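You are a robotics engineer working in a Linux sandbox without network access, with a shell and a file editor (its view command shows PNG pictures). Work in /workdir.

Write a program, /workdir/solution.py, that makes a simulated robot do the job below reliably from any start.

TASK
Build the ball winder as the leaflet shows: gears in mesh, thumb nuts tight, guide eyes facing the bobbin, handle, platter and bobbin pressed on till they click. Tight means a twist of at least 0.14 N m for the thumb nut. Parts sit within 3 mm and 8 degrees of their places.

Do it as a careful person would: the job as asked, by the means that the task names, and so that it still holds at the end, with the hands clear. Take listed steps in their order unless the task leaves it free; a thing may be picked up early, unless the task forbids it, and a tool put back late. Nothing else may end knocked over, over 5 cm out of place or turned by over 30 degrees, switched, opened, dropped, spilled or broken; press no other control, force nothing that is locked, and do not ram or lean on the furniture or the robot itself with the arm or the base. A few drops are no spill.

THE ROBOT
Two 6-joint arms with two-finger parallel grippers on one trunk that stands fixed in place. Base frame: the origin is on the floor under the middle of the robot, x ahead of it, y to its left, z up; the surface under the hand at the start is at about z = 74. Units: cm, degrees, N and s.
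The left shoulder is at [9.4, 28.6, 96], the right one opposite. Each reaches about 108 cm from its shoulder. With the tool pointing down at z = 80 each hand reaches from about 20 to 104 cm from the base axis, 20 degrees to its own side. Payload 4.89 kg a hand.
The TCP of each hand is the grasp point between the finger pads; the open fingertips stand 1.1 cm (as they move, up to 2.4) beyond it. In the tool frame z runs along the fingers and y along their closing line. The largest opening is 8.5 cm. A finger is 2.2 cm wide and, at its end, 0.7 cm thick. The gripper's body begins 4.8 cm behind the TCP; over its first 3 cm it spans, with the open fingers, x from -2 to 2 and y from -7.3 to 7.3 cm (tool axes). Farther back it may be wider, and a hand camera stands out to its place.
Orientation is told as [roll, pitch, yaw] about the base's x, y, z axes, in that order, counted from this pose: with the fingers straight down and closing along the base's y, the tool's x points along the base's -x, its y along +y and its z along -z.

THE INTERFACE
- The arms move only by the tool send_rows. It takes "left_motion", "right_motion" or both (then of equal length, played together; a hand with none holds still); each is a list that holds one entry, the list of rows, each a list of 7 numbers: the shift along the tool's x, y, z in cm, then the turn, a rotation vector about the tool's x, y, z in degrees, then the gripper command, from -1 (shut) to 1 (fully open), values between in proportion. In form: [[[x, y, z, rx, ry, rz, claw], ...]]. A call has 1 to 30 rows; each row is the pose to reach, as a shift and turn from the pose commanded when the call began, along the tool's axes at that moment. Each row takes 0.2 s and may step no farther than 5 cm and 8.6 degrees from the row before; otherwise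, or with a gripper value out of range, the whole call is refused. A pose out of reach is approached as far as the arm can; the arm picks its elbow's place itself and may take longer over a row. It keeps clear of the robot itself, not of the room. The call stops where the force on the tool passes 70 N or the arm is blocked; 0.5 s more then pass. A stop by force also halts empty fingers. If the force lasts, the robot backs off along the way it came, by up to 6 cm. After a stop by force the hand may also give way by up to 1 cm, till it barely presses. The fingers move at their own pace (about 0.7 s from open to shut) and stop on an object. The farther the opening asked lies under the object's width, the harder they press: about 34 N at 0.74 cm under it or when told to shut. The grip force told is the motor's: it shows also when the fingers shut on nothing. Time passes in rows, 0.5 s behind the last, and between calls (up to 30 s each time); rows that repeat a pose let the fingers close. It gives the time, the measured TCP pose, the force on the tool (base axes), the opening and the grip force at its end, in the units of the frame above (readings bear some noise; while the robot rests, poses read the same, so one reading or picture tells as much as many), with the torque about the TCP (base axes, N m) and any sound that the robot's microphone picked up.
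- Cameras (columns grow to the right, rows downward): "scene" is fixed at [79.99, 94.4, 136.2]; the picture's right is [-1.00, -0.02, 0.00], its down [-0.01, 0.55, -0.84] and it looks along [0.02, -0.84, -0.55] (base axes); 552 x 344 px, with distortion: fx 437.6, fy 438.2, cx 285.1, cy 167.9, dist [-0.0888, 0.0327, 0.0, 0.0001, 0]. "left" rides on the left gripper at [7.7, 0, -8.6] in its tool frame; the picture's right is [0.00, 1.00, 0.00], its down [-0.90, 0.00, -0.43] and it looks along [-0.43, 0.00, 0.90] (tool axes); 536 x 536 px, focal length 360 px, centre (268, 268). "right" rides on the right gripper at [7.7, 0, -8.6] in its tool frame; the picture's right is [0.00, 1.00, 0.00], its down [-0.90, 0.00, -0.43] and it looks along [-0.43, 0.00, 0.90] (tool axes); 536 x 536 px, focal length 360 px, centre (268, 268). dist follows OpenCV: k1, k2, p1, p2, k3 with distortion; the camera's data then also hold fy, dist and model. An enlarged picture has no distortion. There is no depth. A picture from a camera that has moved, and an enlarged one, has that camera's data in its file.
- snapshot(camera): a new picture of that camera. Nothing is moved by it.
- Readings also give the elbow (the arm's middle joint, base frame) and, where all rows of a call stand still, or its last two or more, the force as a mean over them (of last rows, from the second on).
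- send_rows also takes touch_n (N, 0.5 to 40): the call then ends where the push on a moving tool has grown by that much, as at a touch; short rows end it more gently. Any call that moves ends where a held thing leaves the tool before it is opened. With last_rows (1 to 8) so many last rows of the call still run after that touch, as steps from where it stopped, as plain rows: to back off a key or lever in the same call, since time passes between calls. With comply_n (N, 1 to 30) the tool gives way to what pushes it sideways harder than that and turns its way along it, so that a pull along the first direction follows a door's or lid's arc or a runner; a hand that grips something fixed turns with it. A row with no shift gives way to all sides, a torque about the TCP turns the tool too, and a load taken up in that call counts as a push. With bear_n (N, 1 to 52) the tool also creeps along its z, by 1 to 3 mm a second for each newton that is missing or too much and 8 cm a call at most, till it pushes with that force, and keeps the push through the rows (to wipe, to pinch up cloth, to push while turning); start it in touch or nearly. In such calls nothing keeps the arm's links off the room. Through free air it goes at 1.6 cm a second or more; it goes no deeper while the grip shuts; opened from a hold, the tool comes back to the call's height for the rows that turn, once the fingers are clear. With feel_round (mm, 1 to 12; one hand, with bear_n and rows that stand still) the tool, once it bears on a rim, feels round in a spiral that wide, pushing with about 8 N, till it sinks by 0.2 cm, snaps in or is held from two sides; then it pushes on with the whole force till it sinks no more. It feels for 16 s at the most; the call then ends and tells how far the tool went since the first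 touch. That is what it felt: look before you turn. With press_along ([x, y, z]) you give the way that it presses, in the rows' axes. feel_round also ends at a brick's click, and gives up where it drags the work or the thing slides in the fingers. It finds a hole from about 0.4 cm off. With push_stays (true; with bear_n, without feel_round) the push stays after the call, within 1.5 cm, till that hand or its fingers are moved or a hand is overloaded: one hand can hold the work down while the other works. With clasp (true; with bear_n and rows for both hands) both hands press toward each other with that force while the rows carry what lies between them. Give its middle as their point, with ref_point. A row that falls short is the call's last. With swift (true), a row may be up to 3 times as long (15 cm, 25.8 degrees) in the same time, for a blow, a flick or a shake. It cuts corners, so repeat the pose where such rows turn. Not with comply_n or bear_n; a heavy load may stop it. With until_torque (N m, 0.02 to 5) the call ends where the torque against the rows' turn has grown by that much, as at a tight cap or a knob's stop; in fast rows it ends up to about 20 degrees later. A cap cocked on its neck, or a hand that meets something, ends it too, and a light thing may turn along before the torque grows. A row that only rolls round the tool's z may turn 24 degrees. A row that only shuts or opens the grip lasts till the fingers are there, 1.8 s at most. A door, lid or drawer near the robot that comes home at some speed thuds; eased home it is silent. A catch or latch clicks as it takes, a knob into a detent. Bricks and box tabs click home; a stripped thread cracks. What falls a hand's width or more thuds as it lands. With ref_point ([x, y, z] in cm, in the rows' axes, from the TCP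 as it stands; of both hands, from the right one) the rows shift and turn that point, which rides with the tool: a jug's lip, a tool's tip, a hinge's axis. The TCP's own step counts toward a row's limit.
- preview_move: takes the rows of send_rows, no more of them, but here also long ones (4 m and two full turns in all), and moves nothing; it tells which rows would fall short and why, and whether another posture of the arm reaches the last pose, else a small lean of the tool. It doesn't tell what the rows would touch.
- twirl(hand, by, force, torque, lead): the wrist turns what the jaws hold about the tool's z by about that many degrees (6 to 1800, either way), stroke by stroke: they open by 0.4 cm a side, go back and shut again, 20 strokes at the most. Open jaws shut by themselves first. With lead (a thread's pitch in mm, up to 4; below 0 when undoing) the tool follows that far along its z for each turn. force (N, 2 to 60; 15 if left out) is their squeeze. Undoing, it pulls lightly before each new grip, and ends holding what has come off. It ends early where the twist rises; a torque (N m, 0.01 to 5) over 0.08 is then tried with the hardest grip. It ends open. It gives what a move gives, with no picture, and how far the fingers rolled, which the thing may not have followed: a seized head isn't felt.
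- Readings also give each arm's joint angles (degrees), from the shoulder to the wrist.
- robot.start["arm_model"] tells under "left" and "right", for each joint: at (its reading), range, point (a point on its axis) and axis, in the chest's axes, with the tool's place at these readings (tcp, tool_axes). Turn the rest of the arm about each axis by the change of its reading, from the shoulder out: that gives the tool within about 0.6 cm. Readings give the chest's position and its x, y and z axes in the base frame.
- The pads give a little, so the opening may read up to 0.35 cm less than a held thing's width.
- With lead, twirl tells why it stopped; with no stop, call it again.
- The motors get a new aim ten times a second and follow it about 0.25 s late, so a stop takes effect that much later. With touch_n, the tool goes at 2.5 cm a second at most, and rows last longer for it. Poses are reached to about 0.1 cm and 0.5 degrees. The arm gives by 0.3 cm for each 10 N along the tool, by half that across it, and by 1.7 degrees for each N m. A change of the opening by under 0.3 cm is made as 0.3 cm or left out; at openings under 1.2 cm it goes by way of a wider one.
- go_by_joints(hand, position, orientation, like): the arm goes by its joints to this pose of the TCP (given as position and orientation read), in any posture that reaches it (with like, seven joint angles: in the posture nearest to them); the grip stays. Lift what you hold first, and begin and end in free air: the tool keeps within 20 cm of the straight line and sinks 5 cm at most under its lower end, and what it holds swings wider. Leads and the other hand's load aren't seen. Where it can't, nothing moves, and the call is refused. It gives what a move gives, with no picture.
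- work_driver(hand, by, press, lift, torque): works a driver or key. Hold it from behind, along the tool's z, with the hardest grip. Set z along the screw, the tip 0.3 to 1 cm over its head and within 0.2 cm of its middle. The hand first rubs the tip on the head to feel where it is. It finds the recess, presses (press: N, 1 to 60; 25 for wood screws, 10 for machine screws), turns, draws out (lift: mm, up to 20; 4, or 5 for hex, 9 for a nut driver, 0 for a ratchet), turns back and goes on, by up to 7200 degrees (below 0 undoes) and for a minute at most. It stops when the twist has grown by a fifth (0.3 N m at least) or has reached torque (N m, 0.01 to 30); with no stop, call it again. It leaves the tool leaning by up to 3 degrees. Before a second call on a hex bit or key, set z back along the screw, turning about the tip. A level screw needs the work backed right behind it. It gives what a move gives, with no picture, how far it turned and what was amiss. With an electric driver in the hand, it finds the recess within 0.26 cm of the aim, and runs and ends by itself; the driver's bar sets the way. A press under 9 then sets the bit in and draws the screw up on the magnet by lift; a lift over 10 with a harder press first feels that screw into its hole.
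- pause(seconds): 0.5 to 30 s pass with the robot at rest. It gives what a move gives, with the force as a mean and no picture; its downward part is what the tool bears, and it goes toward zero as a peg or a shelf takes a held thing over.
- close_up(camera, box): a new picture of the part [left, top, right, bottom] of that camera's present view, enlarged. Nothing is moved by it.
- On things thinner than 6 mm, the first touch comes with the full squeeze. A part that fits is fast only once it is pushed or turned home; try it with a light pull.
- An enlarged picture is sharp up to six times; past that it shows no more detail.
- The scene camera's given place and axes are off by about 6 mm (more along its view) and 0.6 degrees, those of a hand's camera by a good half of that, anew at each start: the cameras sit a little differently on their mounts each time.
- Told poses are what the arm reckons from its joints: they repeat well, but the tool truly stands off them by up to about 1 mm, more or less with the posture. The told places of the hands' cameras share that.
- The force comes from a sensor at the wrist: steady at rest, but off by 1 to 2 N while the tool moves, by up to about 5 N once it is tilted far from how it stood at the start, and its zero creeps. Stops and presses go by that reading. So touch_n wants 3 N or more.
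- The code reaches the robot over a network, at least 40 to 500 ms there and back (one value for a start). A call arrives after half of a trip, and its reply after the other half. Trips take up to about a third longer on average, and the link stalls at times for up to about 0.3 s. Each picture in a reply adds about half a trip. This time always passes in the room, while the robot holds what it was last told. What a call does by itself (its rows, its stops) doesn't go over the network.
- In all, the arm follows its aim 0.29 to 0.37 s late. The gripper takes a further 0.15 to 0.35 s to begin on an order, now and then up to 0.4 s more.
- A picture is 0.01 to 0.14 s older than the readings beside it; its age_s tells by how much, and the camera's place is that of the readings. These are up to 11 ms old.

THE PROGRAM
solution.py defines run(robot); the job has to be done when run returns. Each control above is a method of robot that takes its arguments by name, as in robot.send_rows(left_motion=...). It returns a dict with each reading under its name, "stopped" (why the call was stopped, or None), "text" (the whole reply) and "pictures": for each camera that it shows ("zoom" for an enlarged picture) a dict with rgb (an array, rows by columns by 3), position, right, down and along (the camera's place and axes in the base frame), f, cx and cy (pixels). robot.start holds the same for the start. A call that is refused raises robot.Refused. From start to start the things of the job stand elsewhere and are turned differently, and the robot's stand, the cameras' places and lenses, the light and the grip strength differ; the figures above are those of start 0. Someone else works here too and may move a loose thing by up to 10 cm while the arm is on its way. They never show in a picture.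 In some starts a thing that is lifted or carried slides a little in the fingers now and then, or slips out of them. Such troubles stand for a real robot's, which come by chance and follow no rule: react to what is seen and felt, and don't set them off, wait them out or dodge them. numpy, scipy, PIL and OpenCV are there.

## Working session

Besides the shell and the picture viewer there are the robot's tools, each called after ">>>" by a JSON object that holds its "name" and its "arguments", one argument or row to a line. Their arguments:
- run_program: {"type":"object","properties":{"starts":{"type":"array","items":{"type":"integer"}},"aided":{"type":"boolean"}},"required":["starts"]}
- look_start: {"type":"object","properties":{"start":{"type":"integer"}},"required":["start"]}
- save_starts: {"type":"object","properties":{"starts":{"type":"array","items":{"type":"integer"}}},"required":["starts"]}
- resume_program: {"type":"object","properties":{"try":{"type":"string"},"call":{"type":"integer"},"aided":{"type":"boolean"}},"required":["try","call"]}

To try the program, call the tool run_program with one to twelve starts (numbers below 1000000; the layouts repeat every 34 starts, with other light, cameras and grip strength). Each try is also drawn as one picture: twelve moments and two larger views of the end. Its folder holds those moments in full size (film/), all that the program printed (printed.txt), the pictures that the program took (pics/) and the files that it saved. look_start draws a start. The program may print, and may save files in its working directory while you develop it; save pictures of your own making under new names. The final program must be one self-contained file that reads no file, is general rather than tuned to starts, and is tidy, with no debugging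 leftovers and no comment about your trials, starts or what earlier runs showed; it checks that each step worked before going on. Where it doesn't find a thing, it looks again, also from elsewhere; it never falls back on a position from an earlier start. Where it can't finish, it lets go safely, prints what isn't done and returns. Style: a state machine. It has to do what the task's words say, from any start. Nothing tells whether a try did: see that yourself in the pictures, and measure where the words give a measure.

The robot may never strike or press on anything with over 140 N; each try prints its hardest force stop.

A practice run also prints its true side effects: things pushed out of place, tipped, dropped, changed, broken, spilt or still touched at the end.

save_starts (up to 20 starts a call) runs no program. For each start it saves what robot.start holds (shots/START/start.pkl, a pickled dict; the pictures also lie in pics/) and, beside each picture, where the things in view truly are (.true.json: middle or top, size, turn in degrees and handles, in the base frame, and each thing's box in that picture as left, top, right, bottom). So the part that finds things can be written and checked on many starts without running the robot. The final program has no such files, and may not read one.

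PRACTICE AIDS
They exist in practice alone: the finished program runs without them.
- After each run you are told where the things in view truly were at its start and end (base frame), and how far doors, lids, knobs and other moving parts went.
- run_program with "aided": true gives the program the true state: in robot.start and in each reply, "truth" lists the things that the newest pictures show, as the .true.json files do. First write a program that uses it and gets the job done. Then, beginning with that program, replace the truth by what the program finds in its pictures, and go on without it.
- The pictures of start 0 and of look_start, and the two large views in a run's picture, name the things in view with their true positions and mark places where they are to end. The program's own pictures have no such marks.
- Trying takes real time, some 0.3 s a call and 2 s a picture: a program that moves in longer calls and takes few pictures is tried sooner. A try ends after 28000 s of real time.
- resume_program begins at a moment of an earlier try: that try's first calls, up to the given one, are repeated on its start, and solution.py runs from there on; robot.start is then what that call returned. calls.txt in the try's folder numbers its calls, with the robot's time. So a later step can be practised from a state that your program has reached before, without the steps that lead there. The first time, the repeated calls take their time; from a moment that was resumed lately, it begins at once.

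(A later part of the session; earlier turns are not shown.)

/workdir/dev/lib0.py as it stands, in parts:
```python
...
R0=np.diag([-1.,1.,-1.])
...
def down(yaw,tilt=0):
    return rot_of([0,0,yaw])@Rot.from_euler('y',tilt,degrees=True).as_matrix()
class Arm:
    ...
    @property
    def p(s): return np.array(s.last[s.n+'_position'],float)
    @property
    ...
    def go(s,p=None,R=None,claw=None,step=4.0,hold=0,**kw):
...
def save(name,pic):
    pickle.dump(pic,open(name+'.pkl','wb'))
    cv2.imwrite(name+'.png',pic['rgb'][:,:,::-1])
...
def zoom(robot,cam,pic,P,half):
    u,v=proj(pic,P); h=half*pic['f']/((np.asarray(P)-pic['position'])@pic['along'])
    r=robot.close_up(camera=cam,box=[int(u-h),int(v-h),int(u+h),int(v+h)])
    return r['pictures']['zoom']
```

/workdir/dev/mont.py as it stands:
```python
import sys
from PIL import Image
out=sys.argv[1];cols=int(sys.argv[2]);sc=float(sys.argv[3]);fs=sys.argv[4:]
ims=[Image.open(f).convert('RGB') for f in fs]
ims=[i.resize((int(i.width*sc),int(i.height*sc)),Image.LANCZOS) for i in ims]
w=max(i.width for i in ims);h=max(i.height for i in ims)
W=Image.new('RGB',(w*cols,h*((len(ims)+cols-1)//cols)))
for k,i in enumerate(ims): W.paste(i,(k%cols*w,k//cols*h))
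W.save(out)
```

View /tmp/a.png

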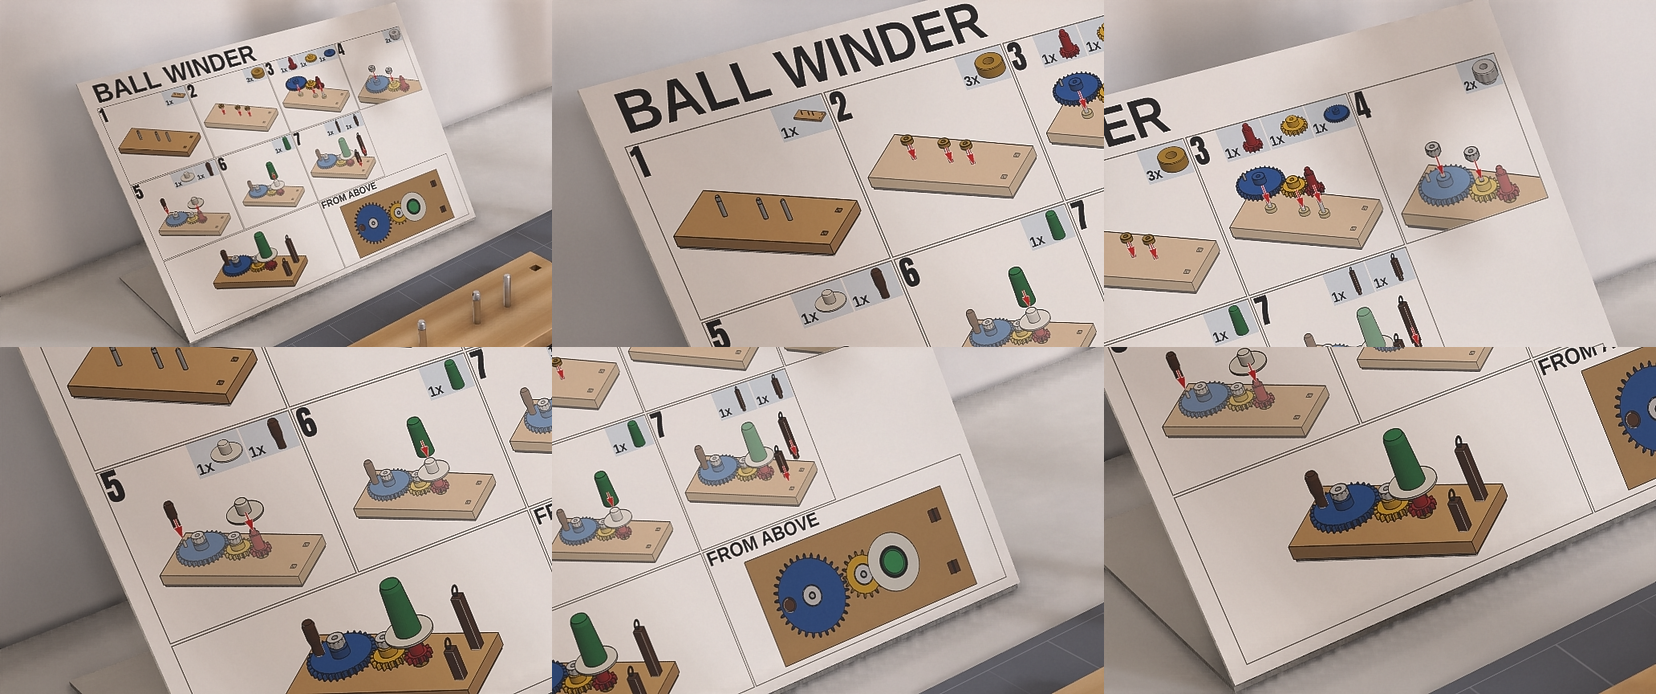

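View /tmp/b.png

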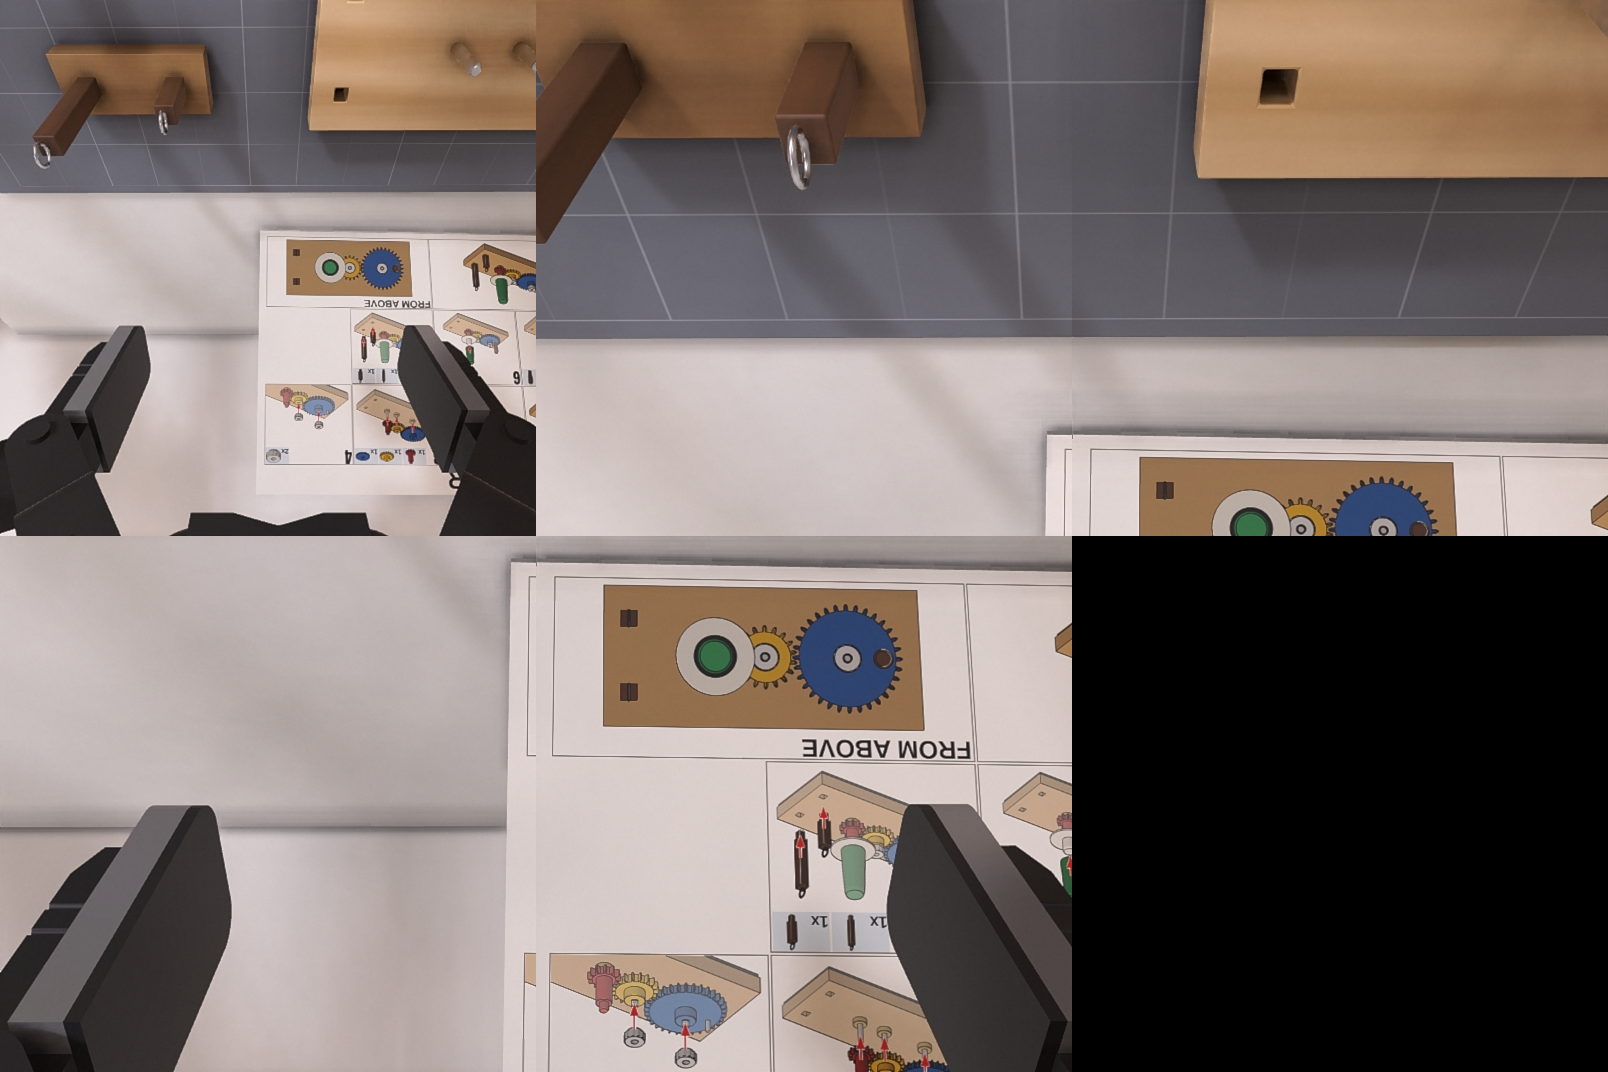

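```bash
cd /workdir && cat > dev/e2.py <<'EOF'
def run(robot):
    sc=robot.start['pictures']['scene']
    T={'collar':([79.3,26.8,75],1.8),'nut':([70.1,17.6,75.3],2.0),'crank':([105.4,27.5,75.8],6),'idler':([94.1,36,75.7],3.6),'pinion':([101.9,42.3,77.2],3.6),'handle':([113.2,36.7,77.3],3.5),
       'platter':([59.1,3.1,76],4.3),'bobbin':([51.7,-5,78.7],4.8),'block':([65.8,-10.7,80],8)}
    def W(u,v,z): 
        a=np.radians(-135); return np.array([84.2+u*np.cos(a)-v*np.sin(a),11.9+u*np.sin(a)+v*np.cos(a),z])
    T['pinA']=(W(-8,0,79.5),3);T['pinBC']=(W(1.5,0,79.5),4.5)
    for k,(P,h) in T.items(): save('s_'+k,zoom(robot,'scene',sc,P,h))
    L=Arm(robot,'left');A=Arm(robot,'right')
    def shoot(arm,p,R,names,tag):
        r=arm.go(p,R); print(tag,r['stopped'],arm.p,r[arm.n+'_joint angles'])
        pic=robot.snapshot(camera=arm.n)['pictures'][arm.n];save('v_'+tag,pic)
        for k in names:
            try: save(f'{tag}_{k}',zoom(robot,arm.n,pic,*T[k]))
            except Exception as e: print(k,e)
    shoot(L,[76,24,86],down(-45),['collar','nut','pinA','pinBC'],'a')
    shoot(L,[78,21,85],down(-45,-30),['pinA','pinBC'],'b')
    shoot(L,[92,36,88],down(0),['idler','pinion','crank'],'c')
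    shoot(L,[100,35,84],down(0,-40),['handle','pinion','crank'],'d')
    shoot(A,[55,0,92],down(0),['platter','bobbin'],'e')
    shoot(A,[52,0,88],down(-45,-30),['block','platter'],'f')
EOF
cat dev/lib0.py dev/e2.py > solution.py
```

```text
(no output)
```

>>> {"name": "run_program", "arguments": {
  "starts": [0],
  "aided": true
}}

```text
start 0: the program ran to its end; ended at 20 s after 39 calls; force stops 0; side effects: none; picture: runs/005_start0/film.png
truly, at the start (base frame, cm): winder base middle [84.2, 11.9, 78.0], turned -135.0 degrees; thrust collar middle [83.5, 31.0, 75.0], turned -135.0 degrees; thrust collar middle [79.3, 26.8, 75.0], turned -135.0 degrees; thrust collar middle [75.0, 22.5, 75.0], turned -135.0 degrees; crank gear middle [105.4, 27.5, 75.8], turned -135.0 degrees; idler gear middle [94.1, 36.0, 75.7], turned -135.0 degrees; spindle pinion middle [101.9, 42.3, 77.2], turned -135.0 degrees; short yarn guide middle [68.3, -8.2, 79.1], turned -135.0 degrees; tall yarn guide middle [63.4, -13.2, 81.1], turned -135.0 degrees; thumb nut middle [70.1, 17.6, 75.3], turned -135.0 degrees; thumb nut middle [65.5, 13.0, 75.3], turned -135.0 degrees; crank handle middle [113.2, 36.7, 77.3], turned -135.0 degrees; bobbin platter middle [59.1, 3.1, 76.0], turned -135.0 degrees; winder bobbin middle [51.7, -5.0, 78.7], turned -135.0 degrees; guide block middle [65.8, -10.7, 75.6], turned -135.0 degrees
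truly, at the end (base frame, cm): winder base middle [84.2, 11.9, 78.0], turned -135.0 degrees; thrust collar middle [83.5, 31.0, 75.0], turned -135.0 degrees; thrust collar middle [79.3, 26.8, 75.0], turned -135.0 degrees; crank gear middle [105.4, 27.5, 75.8], turned -135.0 degrees; idler gear middle [94.1, 36.0, 75.7], turned -135.0 degrees; spindle pinion middle [101.9, 42.3, 77.2], turned -135.0 degrees; short yarn guide middle [68.3, -8.2, 79.1], turned -135.0 degrees; tall yarn guide middle [63.4, -13.2, 81.1], turned -135.0 degrees; crank handle middle [113.2, 36.7, 77.3], turned -135.0 degrees; bobbin platter middle [59.1, 3.1, 76.0], turned -135.0 degrees; winder bobbin middle [51.7, -5.0, 78.7], turned -135.0 degrees; guide block middle [65.8, -10.7, 75.6], turned -135.0 degrees; grey project board middle [82.1, 14.1, 74.3], turned -135.0 degrees; winder leaflet middle [107.8, -9.3, 87.3], turned -137.0 degrees
a None [75.95 24.1  86.02] [3.7, 38.8, 0.0, 80.0, 118.8, 90.1, -41.3]
pinBC 546 is not a number from 0 to 536
b None [78.02 20.9  85.03] [-0.8, 37.7, 0.0, 96.6, 156.2, 69.0, -41.5]
c None [92.07 35.96 88.03] [-4.9, 59.0, 0.0, 39.2, 98.3, 89.9, -5.1]
d None [99.99 35.01 84.08] [-4.7, 60.1, 0.0, 62.3, 162.2, 87.0, -3.8]
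e None [5.497e+01 6.000e-02 9.199e+01] [28.7, 25.6, 0.0, 91.9, 117.6, 90.1, 28.7]
f None [52.07 -0.   88.03] [41.1, 29.4, 0.0, 99.1, 130.7, 119.8, 85.5]
```

```bash
cd /workdir/runs/005_start0; python3 ../../dev/mont.py /tmp/a.png 3 1 s_*.png; python3 ../../dev/mont.py /tmp/b.png 4 0.8 [a-f]_*.png; ls [a-f]_*.png
```

```text
a_collar.png
a_nut.png
a_pinA.png
b_pinA.png
b_pinBC.png
c_crank.png
c_idler.png
c_pinion.png
d_crank.png
d_handle.png
d_pinion.png
e_bobbin.png
e_platter.png
f_block.png
f_platter.png
```

View /tmp/a.png

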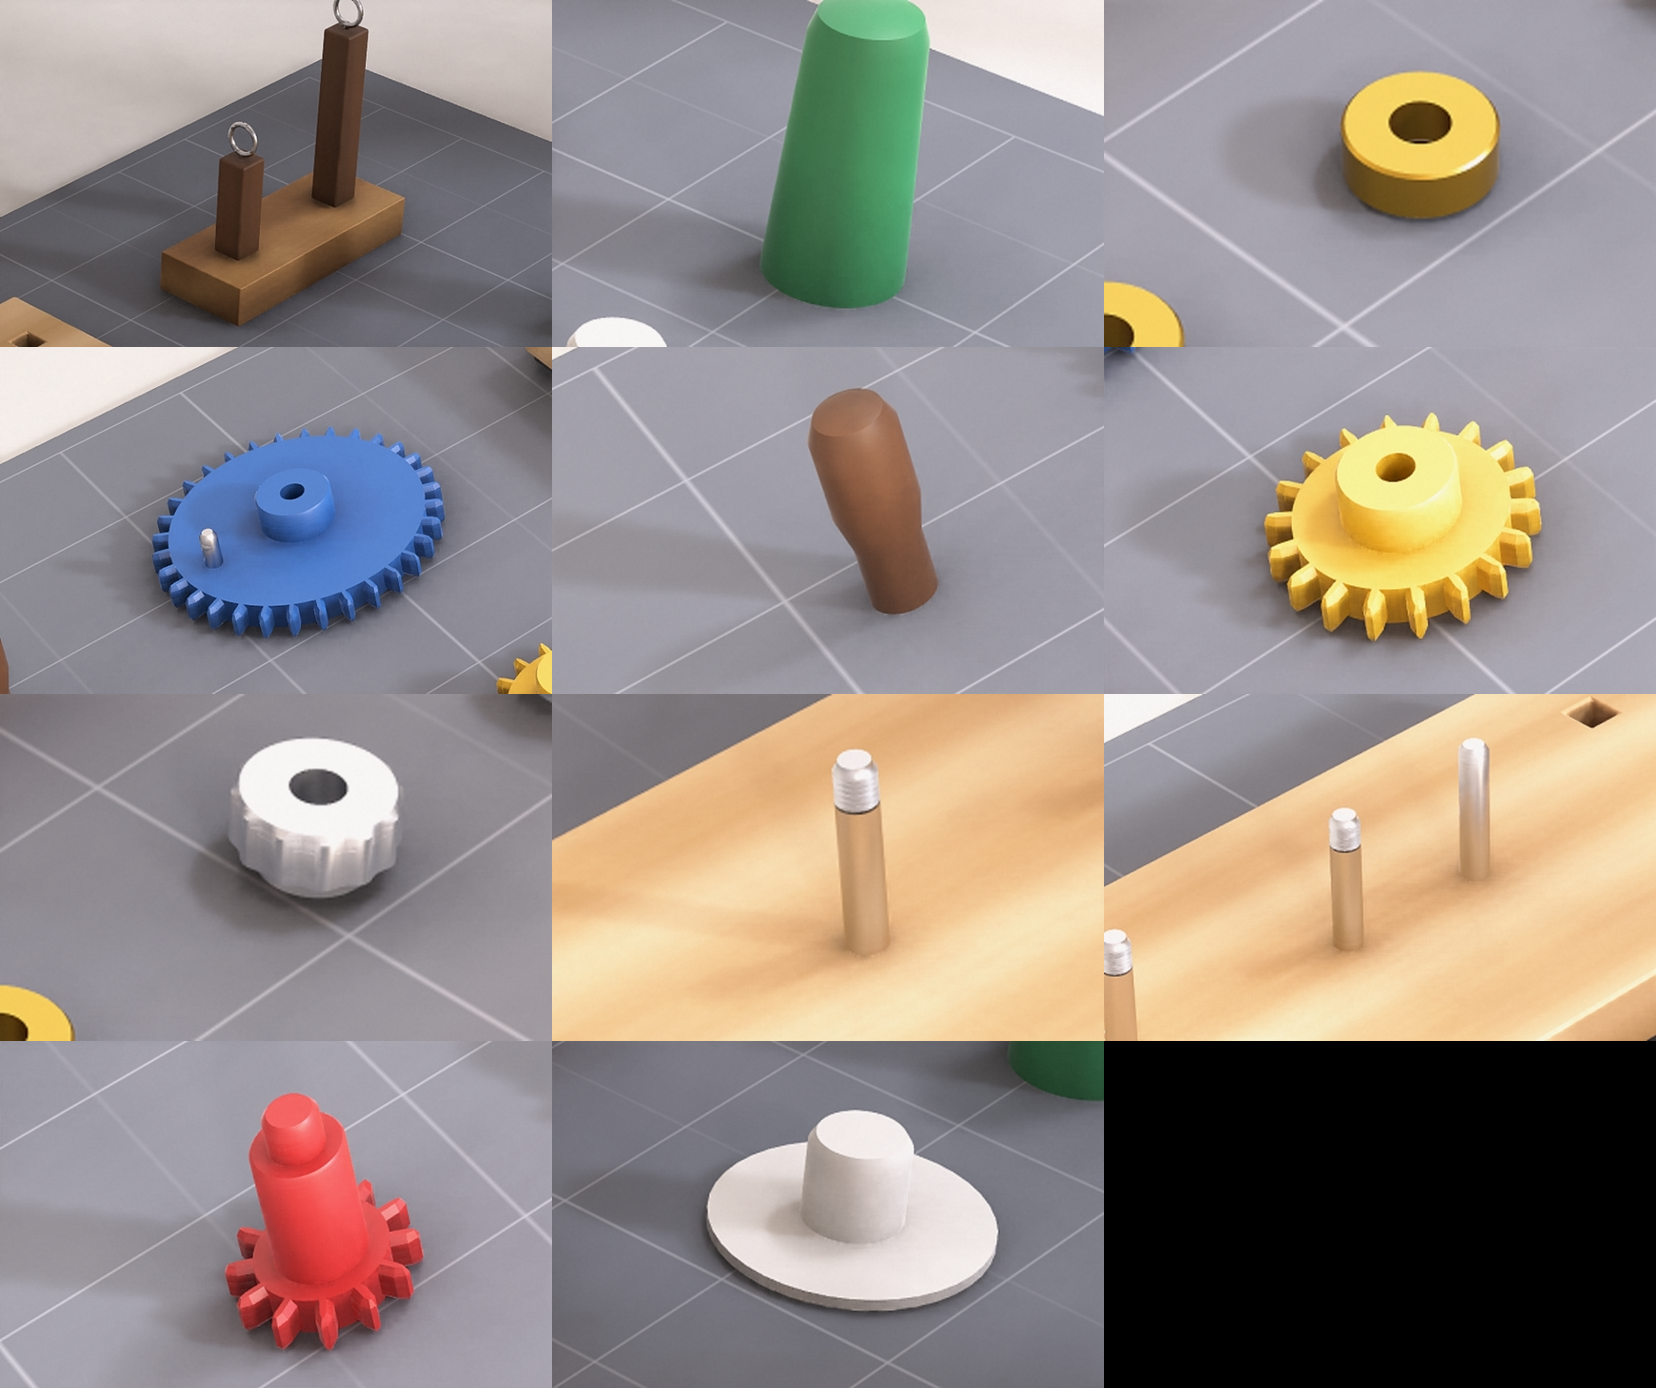

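View /tmp/b.png

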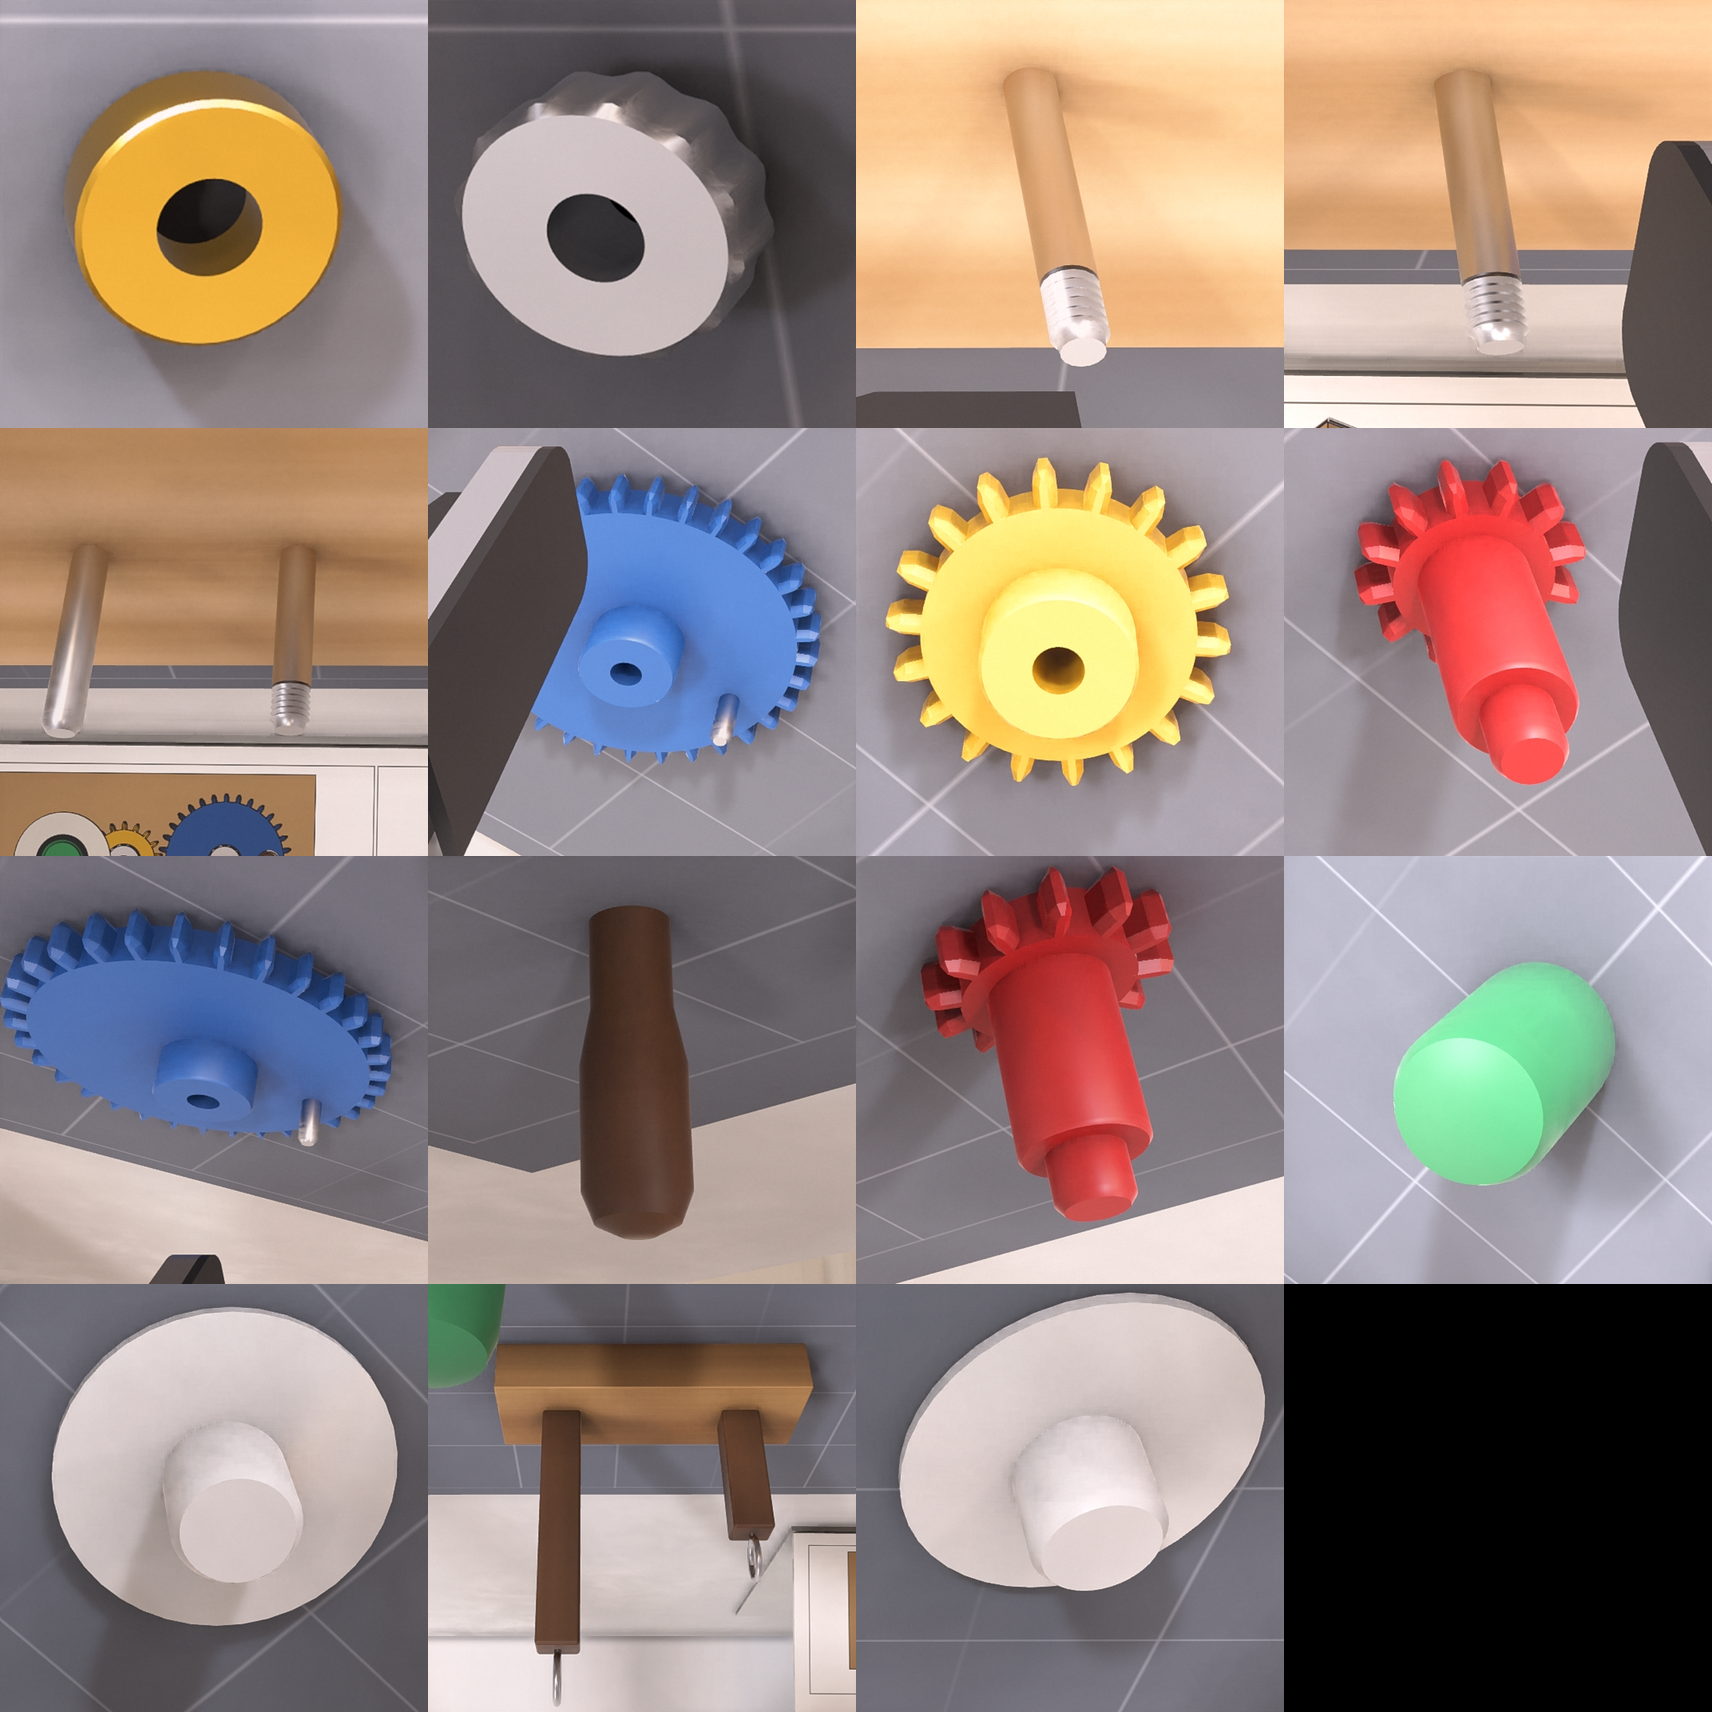

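```bash
cd /workdir && cat > dev/e3.py <<'EOF'
def run(robot):
    def W(u,v,z): 
        a=np.radians(-135); return np.array([84.2+u*np.cos(a)-v*np.sin(a),11.9+u*np.sin(a)+v*np.cos(a),z])
    T={'collar':([79.3,26.8,75],1.8),'nut':([70.1,17.6,75.3],2.0),'crank':([105.4,27.5,75.8],6.3),'idler':([94.1,36,75.7],3.6),'pinion':([101.9,42.3,77.2],3.6),'handle':([113.2,36.7,77.3],3.5),
       'platter':([59.1,3.1,76],4.5),'bobbin':([51.7,-5,78.7],5.2),'block':([65.8,-10.7,80],8),'pinA':(W(-7,0,79.5),3),'pinB':(W(0.5,0,79.5),3),'pinC':(W(4.5,0,79.5),3),'h1':(W(12.2,3.4,77),2),'h2':(W(12.2,-3.4,77),2)}
    L=Arm(robot,'left');A=Arm(robot,'right')
    A.go([40,-50,108],down(0))
    def shoot(arm,p,R,names,tag,**kw):
        r=arm.go(p,R,hold=2,**kw); print(tag,r['stopped'],arm.p,r[arm.n+'_joint angles'],r[arm.n+'_gripper_width'])
        pic=robot.snapshot(camera=arm.n)['pictures'][arm.n];pic['tcp']=arm.p;pic['R']=arm.R;pic['w']=r[arm.n+'_gripper_width'];save('v_'+tag,pic)
        for k in names:
            try: save(f'{tag}_{k}',zoom(robot,arm.n,pic,*T[k]))
            except Exception as e: print(k,e)
    def view(P,yaw,tilt,dist,names,tag,off=-8,**kw):
        R=down(yaw,tilt); a=np.radians(25.5+off)
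        p=np.array(P)-R@(np.array([7.7,0,-8.6])+dist*np.array([-np.sin(a),0,np.cos(a)]))
        shoot(L,p,R,names,tag,**kw)
    pins=['pinA','pinB','pinC','h1','h2']
    view(W(0,0,77),-45,0,27,pins,'a')
    view(W(2,0,77),-135,0,27,pins,'b')
    view(W(0,0,77),-45,-30,27,pins,'c')
    view(W(2,0,77),45,0,30,pins,'d')
    view(W(0,0,77),125,15,27,pins,'e')
    view(W(0,0,77),45,-25,32,[],'f')
    view(T['crank'][0],0,-15,22,['crank'],'g',claw=0)
    view(T['pinion'][0],0,-15,22,['pinion','idler'],'h',claw=-0.5)
    view(T['handle'][0],0,-40,20,['handle'],'i',off=5,claw=1)
    L.go([80,30,95],down(-45))
    view(T['collar'][0],-45,-35,22,['collar'],'j',off=5)
    view(T['nut'][0],-45,-42,26,['nut'],'k',off=8)
    view(T['platter'][0],-45,-35,26,['platter'],'l',off=8)
    view(T['bobbin'][0],-45,-35,26,['bobbin'],'m',off=8)
    L.go([60,10,100],down(-45))
    view(T['block'][0],-100,-20,28,['block'],'n',off=0)
EOF
cat dev/lib0.py dev/e3.py > solution.py
```

```text
(no output)
```

>>> {"name": "run_program", "arguments": {
  "starts": [0],
  "aided": true
}}

```text
start 0: the program ran to its end; ended at 55 s after 65 calls; force stops 0; side effects: none; picture: runs/006_start0/film.png
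truly, at the start (base frame, cm): winder base middle [84.2, 11.9, 78.0], turned -135.0 degrees; thrust collar middle [83.5, 31.0, 75.0], turned -135.0 degrees; thrust collar middle [79.3, 26.8, 75.0], turned -135.0 degrees; thrust collar middle [75.0, 22.5, 75.0], turned -135.0 degrees; crank gear middle [105.4, 27.5, 75.8], turned -135.0 degrees; idler gear middle [94.1, 36.0, 75.7], turned -135.0 degrees; spindle pinion middle [101.9, 42.3, 77.2], turned -135.0 degrees; short yarn guide middle [68.3, -8.2, 79.1], turned -135.0 degrees; tall yarn guide middle [63.4, -13.2, 81.1], turned -135.0 degrees; thumb nut middle [70.1, 17.6, 75.3], turned -135.0 degrees; thumb nut middle [65.5, 13.0, 75.3], turned -135.0 degrees; crank handle middle [113.2, 36.7, 77.3], turned -135.0 degrees; bobbin platter middle [59.1, 3.1, 76.0], turned -135.0 degrees; winder bobbin middle [51.7, -5.0, 78.7], turned -135.0 degrees; guide block middle [65.8, -10.7, 75.6], turned -135.0 degrees
truly, at the end (base frame, cm): winder base middle [84.2, 11.9, 78.0], turned -135.0 degrees; thrust collar middle [83.5, 31.0, 75.0], turned -135.0 degrees; thrust collar middle [79.3, 26.8, 75.0], turned -135.0 degrees; thrust collar middle [75.0, 22.5, 75.0], turned -135.0 degrees; crank gear middle [105.4, 27.5, 75.8], turned -135.0 degrees; idler gear middle [94.1, 36.0, 75.7], turned -135.0 degrees; spindle pinion middle [101.9, 42.3, 77.2], turned -135.0 degrees; short yarn guide middle [68.3, -8.2, 79.1], turned -135.0 degrees; tall yarn guide middle [63.4, -13.2, 81.1], turned -135.0 degrees; thumb nut middle [70.1, 17.6, 75.3], turned -135.0 degrees; thumb nut middle [65.5, 13.0, 75.3], turned -135.0 degrees; crank handle middle [113.2, 36.7, 77.3], turned -135.0 degrees; bobbin platter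 middle [59.1, 3.1, 76.0], turned -135.0 degrees; winder bobbin middle [51.7, -5.0, 78.7], turned -135.0 degrees; guide block middle [65.8, -10.7, 75.6], turned -135.0 degrees; grey project board middle [82.1, 14.1, 74.3], turned -135.0 degrees
a None [83.87 12.2  94.16] [11.7, 51.5, 0.0, 44.5, 96.1, 90.1, -33.2] 8.51
b None [83.11 10.84 94.18] [12.7, 51.1, 0.0, 45.3, 96.5, 89.9, -122.2] 8.51
c None [77.86 18.23 91.71] [1.6, 32.5, 0.0, 93.5, 148.6, 69.8, -39.3] 8.51
d None [81.82  9.49 96.91] [13.9, 49.7, 0.0, 43.7, 93.1, 90.0, 58.7] 8.51
e None [81.96 15.23 93.68] [6.5, 40.3, 0.0, 69.3, 120.0, 79.0, 132.1] 8.51
f None [76.44  4.07 96.14] [25.6, 42.9, 0.0, 62.6, 114.1, 113.3, 69.0] 8.51
g None [102.46  27.07  88.18] [1.0, 80.3, 0.0, 1.4, 97.0, 90.5, 2.1] 4.32
h None [99.69 42.21 89.45] [-8.9, 62.9, 0.0, 34.5, 112.4, 87.7, -8.5] 2.11
idler -7 is not a number from 0 to 536
i None [105.79  36.72  82.33] [-5.5, 69.9, 0.0, 44.3, 153.9, 86.7, -4.2] 8.51
j None [73.07 33.1  81.48] [-14.4, 35.3, 0.0, 110.9, 165.5, 60.6, -54.3] 8.51
k None [60.46 27.22 80.58] [-13.8, 31.5, 0.0, 134.2, 191.0, 54.9, -50.9] 8.51
l None [49.96 12.31 82.92] [10.5, 23.0, 0.0, 139.3, 192.2, 71.2, -29.4] 8.51
m None [42.52  4.12 85.56] [26.2, 18.5, 0.0, 139.7, 191.7, 79.5, -15.6] 8.51
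n None [67.47 -1.12 94.06] [18.3, 34.9, 0.0, 76.9, 114.9, 70.3, -81.4] 8.51
```

```bash
cd /workdir/runs/006_start0; python3 ../../dev/mont.py /tmp/a.png 3 1 v_[a-f].png v_h.png v_i.png v_n.png
```

```text
(no output)
```

View /tmp/a.png

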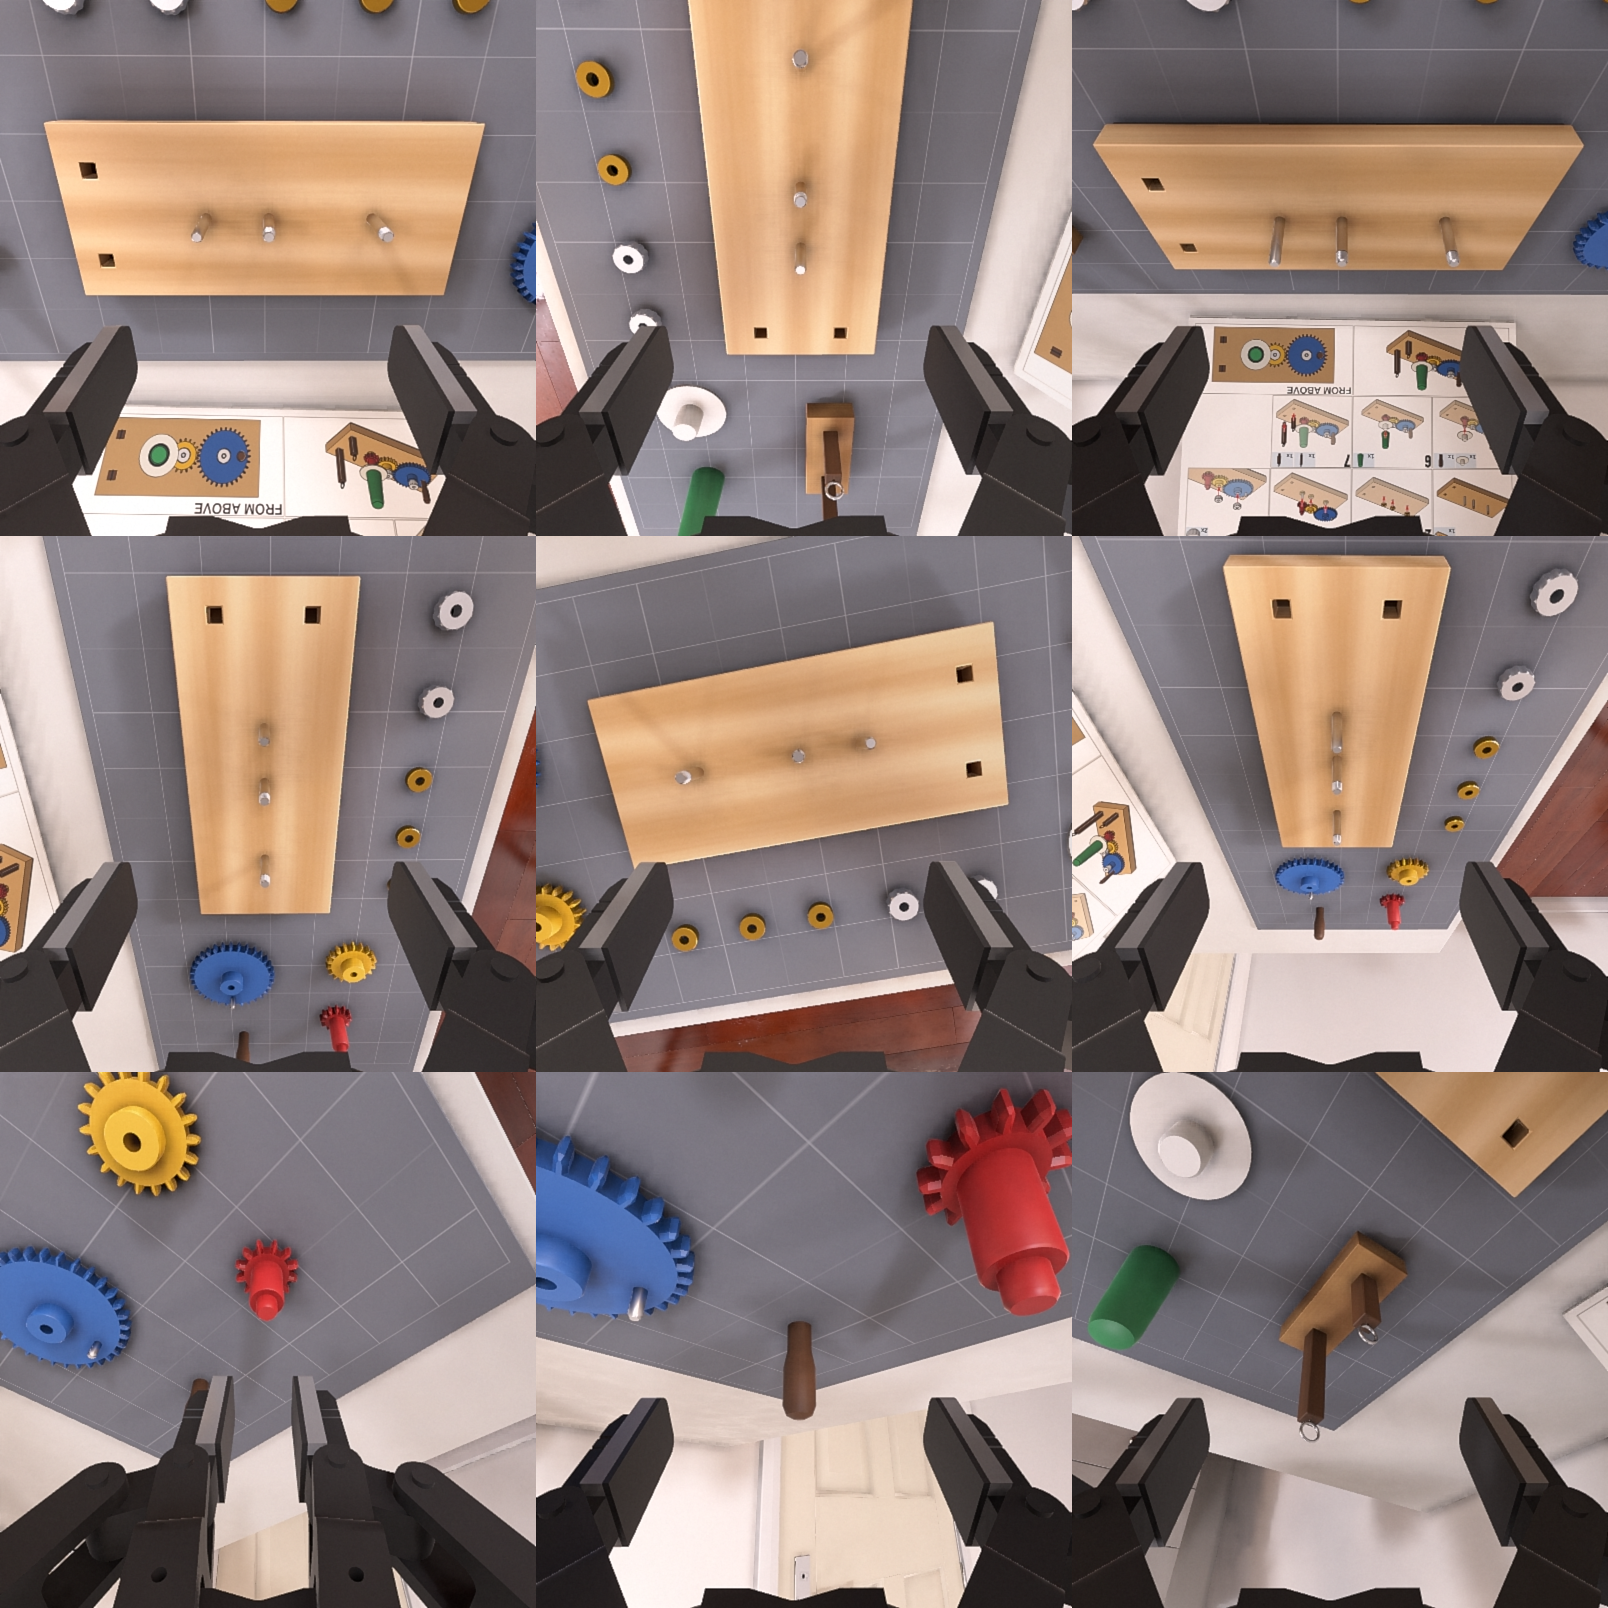

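```bash
cd /workdir && cat > dev/vis0.py <<'EOF'
import numpy as np, cv2, pickle
from scipy.spatial.transform import Rotation as Rot
from scipy.optimize import least_squares
from scipy.ndimage import gaussian_filter1d
def load(f): return pickle.load(open(f,'rb'))
def rv(v): return cv2.Rodrigues(np.asarray(v,float))[0]
def rz(d): return rv([0,0,np.radians(d)])
class View:
    def __init__(s,pic,mount=np.zeros(6)):
        s.pic=pic; s.rgb=pic['rgb']; s.img=s.rgb.astype(np.float32)
        u,_,vt=np.linalg.svd(np.array([pic['right'],pic['down'],pic['along']]).T)
        s.R0=u@vt; s.p0=np.array(pic['position'],float)
        s.f=np.array([pic['f'],pic.get('fy',pic['f'])]); s.c=np.array([pic['cx'],pic['cy']])-.5
        s.set(mount)
    def set(s,m):
        s.R=s.R0@rv(m[3:6]); s.p=s.p0+s.R0@m[:3]; s.k=1+(m[6] if len(m)>6 else 0)
    def project(s,P):
        q=(np.asarray(P)-s.p)@s.R
        return s.c+s.k*s.f*q[...,:2]/q[...,2:]
    def ray(s,uv):
        q=(np.asarray(uv,float)-s.c)/(s.f*s.k)
        d=np.concatenate([q,np.ones_like(q[...,:1])],-1)@s.R.T
        return d
    def onz(s,uv,z):
        d=s.ray(uv); return s.p+d*((z-s.p[2])/d[...,2:])
def outline(view,pieces,spacing=3.):
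    h,w=view.rgb.shape[:2]; mask=np.zeros((h,w),np.uint8); P=[];N=[]
    for pts in pieces:
        uv=view.project(pts); idx=cv2.convexHull(uv.astype(np.float32),returnPoints=False)[:,0]
        a=uv[idx]; cv2.fillConvexPoly(mask,np.round(a*16).astype(np.int32),1,shift=4)
        e=np.roll(a,-1,0)-a; L=np.linalg.norm(e,axis=1); cum=np.r_[0,np.cumsum(L)]
        s=np.arange(spacing/2,cum[-1],spacing); k=np.searchsorted(cum,s)-1; t=((s-cum[k])/L[k])[:,None]
        A=pts[idx];P.append(A[k]*(1-t)+np.roll(A,-1,0)[k]*t); N.append(np.c_[e[k,1],-e[k,0]]/L[k,None])
    P=np.vstack(P);N=np.vstack(N); q=np.round(view.project(P)+2*N).astype(int)
    ok=(q[:,0]>3)&(q[:,0]<w-4)&(q[:,1]>3)&(q[:,1]<h-4)
    ok[ok]=mask[q[ok,1],q[ok,0]]==0
    return P[ok],N[ok]
def edges(view,P,N,L,chroma=3.):
    uv=view.project(P); s=np.arange(-L-2,L+2.01,.5)
    q=(uv[:,None]+s[None,:,None]*N[:,None]).astype(np.float32)
    pr=cv2.remap(view.img,q[...,0],q[...,1],cv2.INTER_LINEAR,borderMode=cv2.BORDER_REPLICATE)
    g=gaussian_filter1d(pr,1.5,axis=1,order=1); m=g.mean(2,keepdims=True)
    G=np.sqrt(m[...,0]**2+chroma**2*((g-m)**2).mean(2))
    k=G[:,4:-4].argmax(1)+4; i=np.arange(len(P)); a,b,c=G[i,k-1],G[i,k],G[i,k+1]
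    off=s[k]+.5*np.clip(.5*(a-c)/np.minimum(a-2*b+c,-1e-6),-1,1)
    ok=(b>1.0)&(b>=a)&(b>=c)
    return P[ok],N[ok],(uv+off[:,None]*N)[ok]
def box(a,b,z0,z1,c=(0,0)): return np.array([[c[0]+x*a/2,c[1]+y*b/2,z] for x in(-1,1) for y in (-1,1) for z in (z0,z1)])
def ring(r,z,n=48,c=(0,0)):
    t=np.arange(n)*2*np.pi/n; return np.c_[c[0]+r*np.cos(t),c[1]+r*np.sin(t),np.full(n,z)]
def draw(view,curves,sc=1,col=(255,0,255)):
    im=cv2.resize(view.rgb[:,:,::-1],None,fx=sc,fy=sc,interpolation=cv2.INTER_CUBIC)
    for P in curves:
        for u in view.project(P): cv2.circle(im,tuple(np.round(((u+.5)*sc-.5)*16).astype(int)),10,col,-1,cv2.LINE_AA,4)
    return im
EOF
cat > dev/m1.py <<'EOF'
from vis0 import *
np.set_printoptions(precision=3,suppress=True,linewidth=150)
D='/workdir/runs/006_start0/'
def calib(tags,freef=False,h=None):
    V=[View(load(D+f'v_{t}.pkl')) for t in tags]
    x=np.r_[np.zeros(7),84.2,11.9,76.8,-135,2.2]
    for L in (12,6,3,2,2):
        obs=[]
        for v in V:
            v.set(x[:7]);R=rz(x[10])
            P,N=outline(v,[box(29,13,-x[11],0)@R.T+x[7:10]]);P,N,q=edges(v,P,N,L)
            obs.append((((P-x[7:10])@R)/[1,1,x[11]],N,q))
        def res(x):
            r=[]
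            for v,(P,N,q) in zip(V,obs):
                v.set(x[:7]); r.append(((v.project((P*[1,1,x[11]])@rz(x[10]).T+x[7:10])-q)*N).sum(1))
            return np.concatenate(r+[[0 if freef else x[6]*1e6],[0 if h is None else (x[11]-h)*1e3]])
        s=least_squares(res,x,loss='soft_l1',f_scale=.4,x_scale='jac');x=s.x
    print(tags,x[:3],np.degrees(x[3:6]),x[6:],np.median(abs(s.fun)))
    return x
if __name__=='__main__':
    x=calib('abcdef');np.save('/tmp/x0.npy',x)
    calib('abcdef',True)
    for t in ['abd','ace','acde','bdf','abce']: calib(t)
EOF
cd dev; python3 m1.py
```

```text
abcdef [ 0.126  0.154 -0.011] [ 0.153  0.187 -0.1  ] [  -0.      84.246   11.959   77.451 -134.828    2.018] 0.10579574353446788
abcdef [0.126 0.159 0.018] [ 0.165  0.189 -0.099] [  -0.001   84.246   11.959   77.451 -134.828    2.013] 0.10691076708894642
abd [ 0.174  0.61  -0.849] [0.226 0.045 0.314] [   0.      84.264   11.954   78.39  -135.262    1.821] 0.07414171487592791
ace [ 0.133  0.147 -0.023] [ 0.14   0.2   -0.158] [   0.      84.255   11.961   77.457 -134.753    2.033] 0.07410223408012084
acde [ 0.088  0.163 -0.017] [ 0.167  0.263 -0.129] [   0.      84.251   11.959   77.457 -134.766    2.022] 0.08133241000421507
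bdf [-0.14   0.203 -0.031] [ 0.206  0.837 -0.899] [   0.      84.212   12.      77.478 -133.826    2.118] 0.0797905808565359
abce [ 0.141  0.152 -0.028] [ 0.146  0.183 -0.137] [   0.      84.255   11.963   77.46  -134.785    2.034] 0.07187767481398294
```

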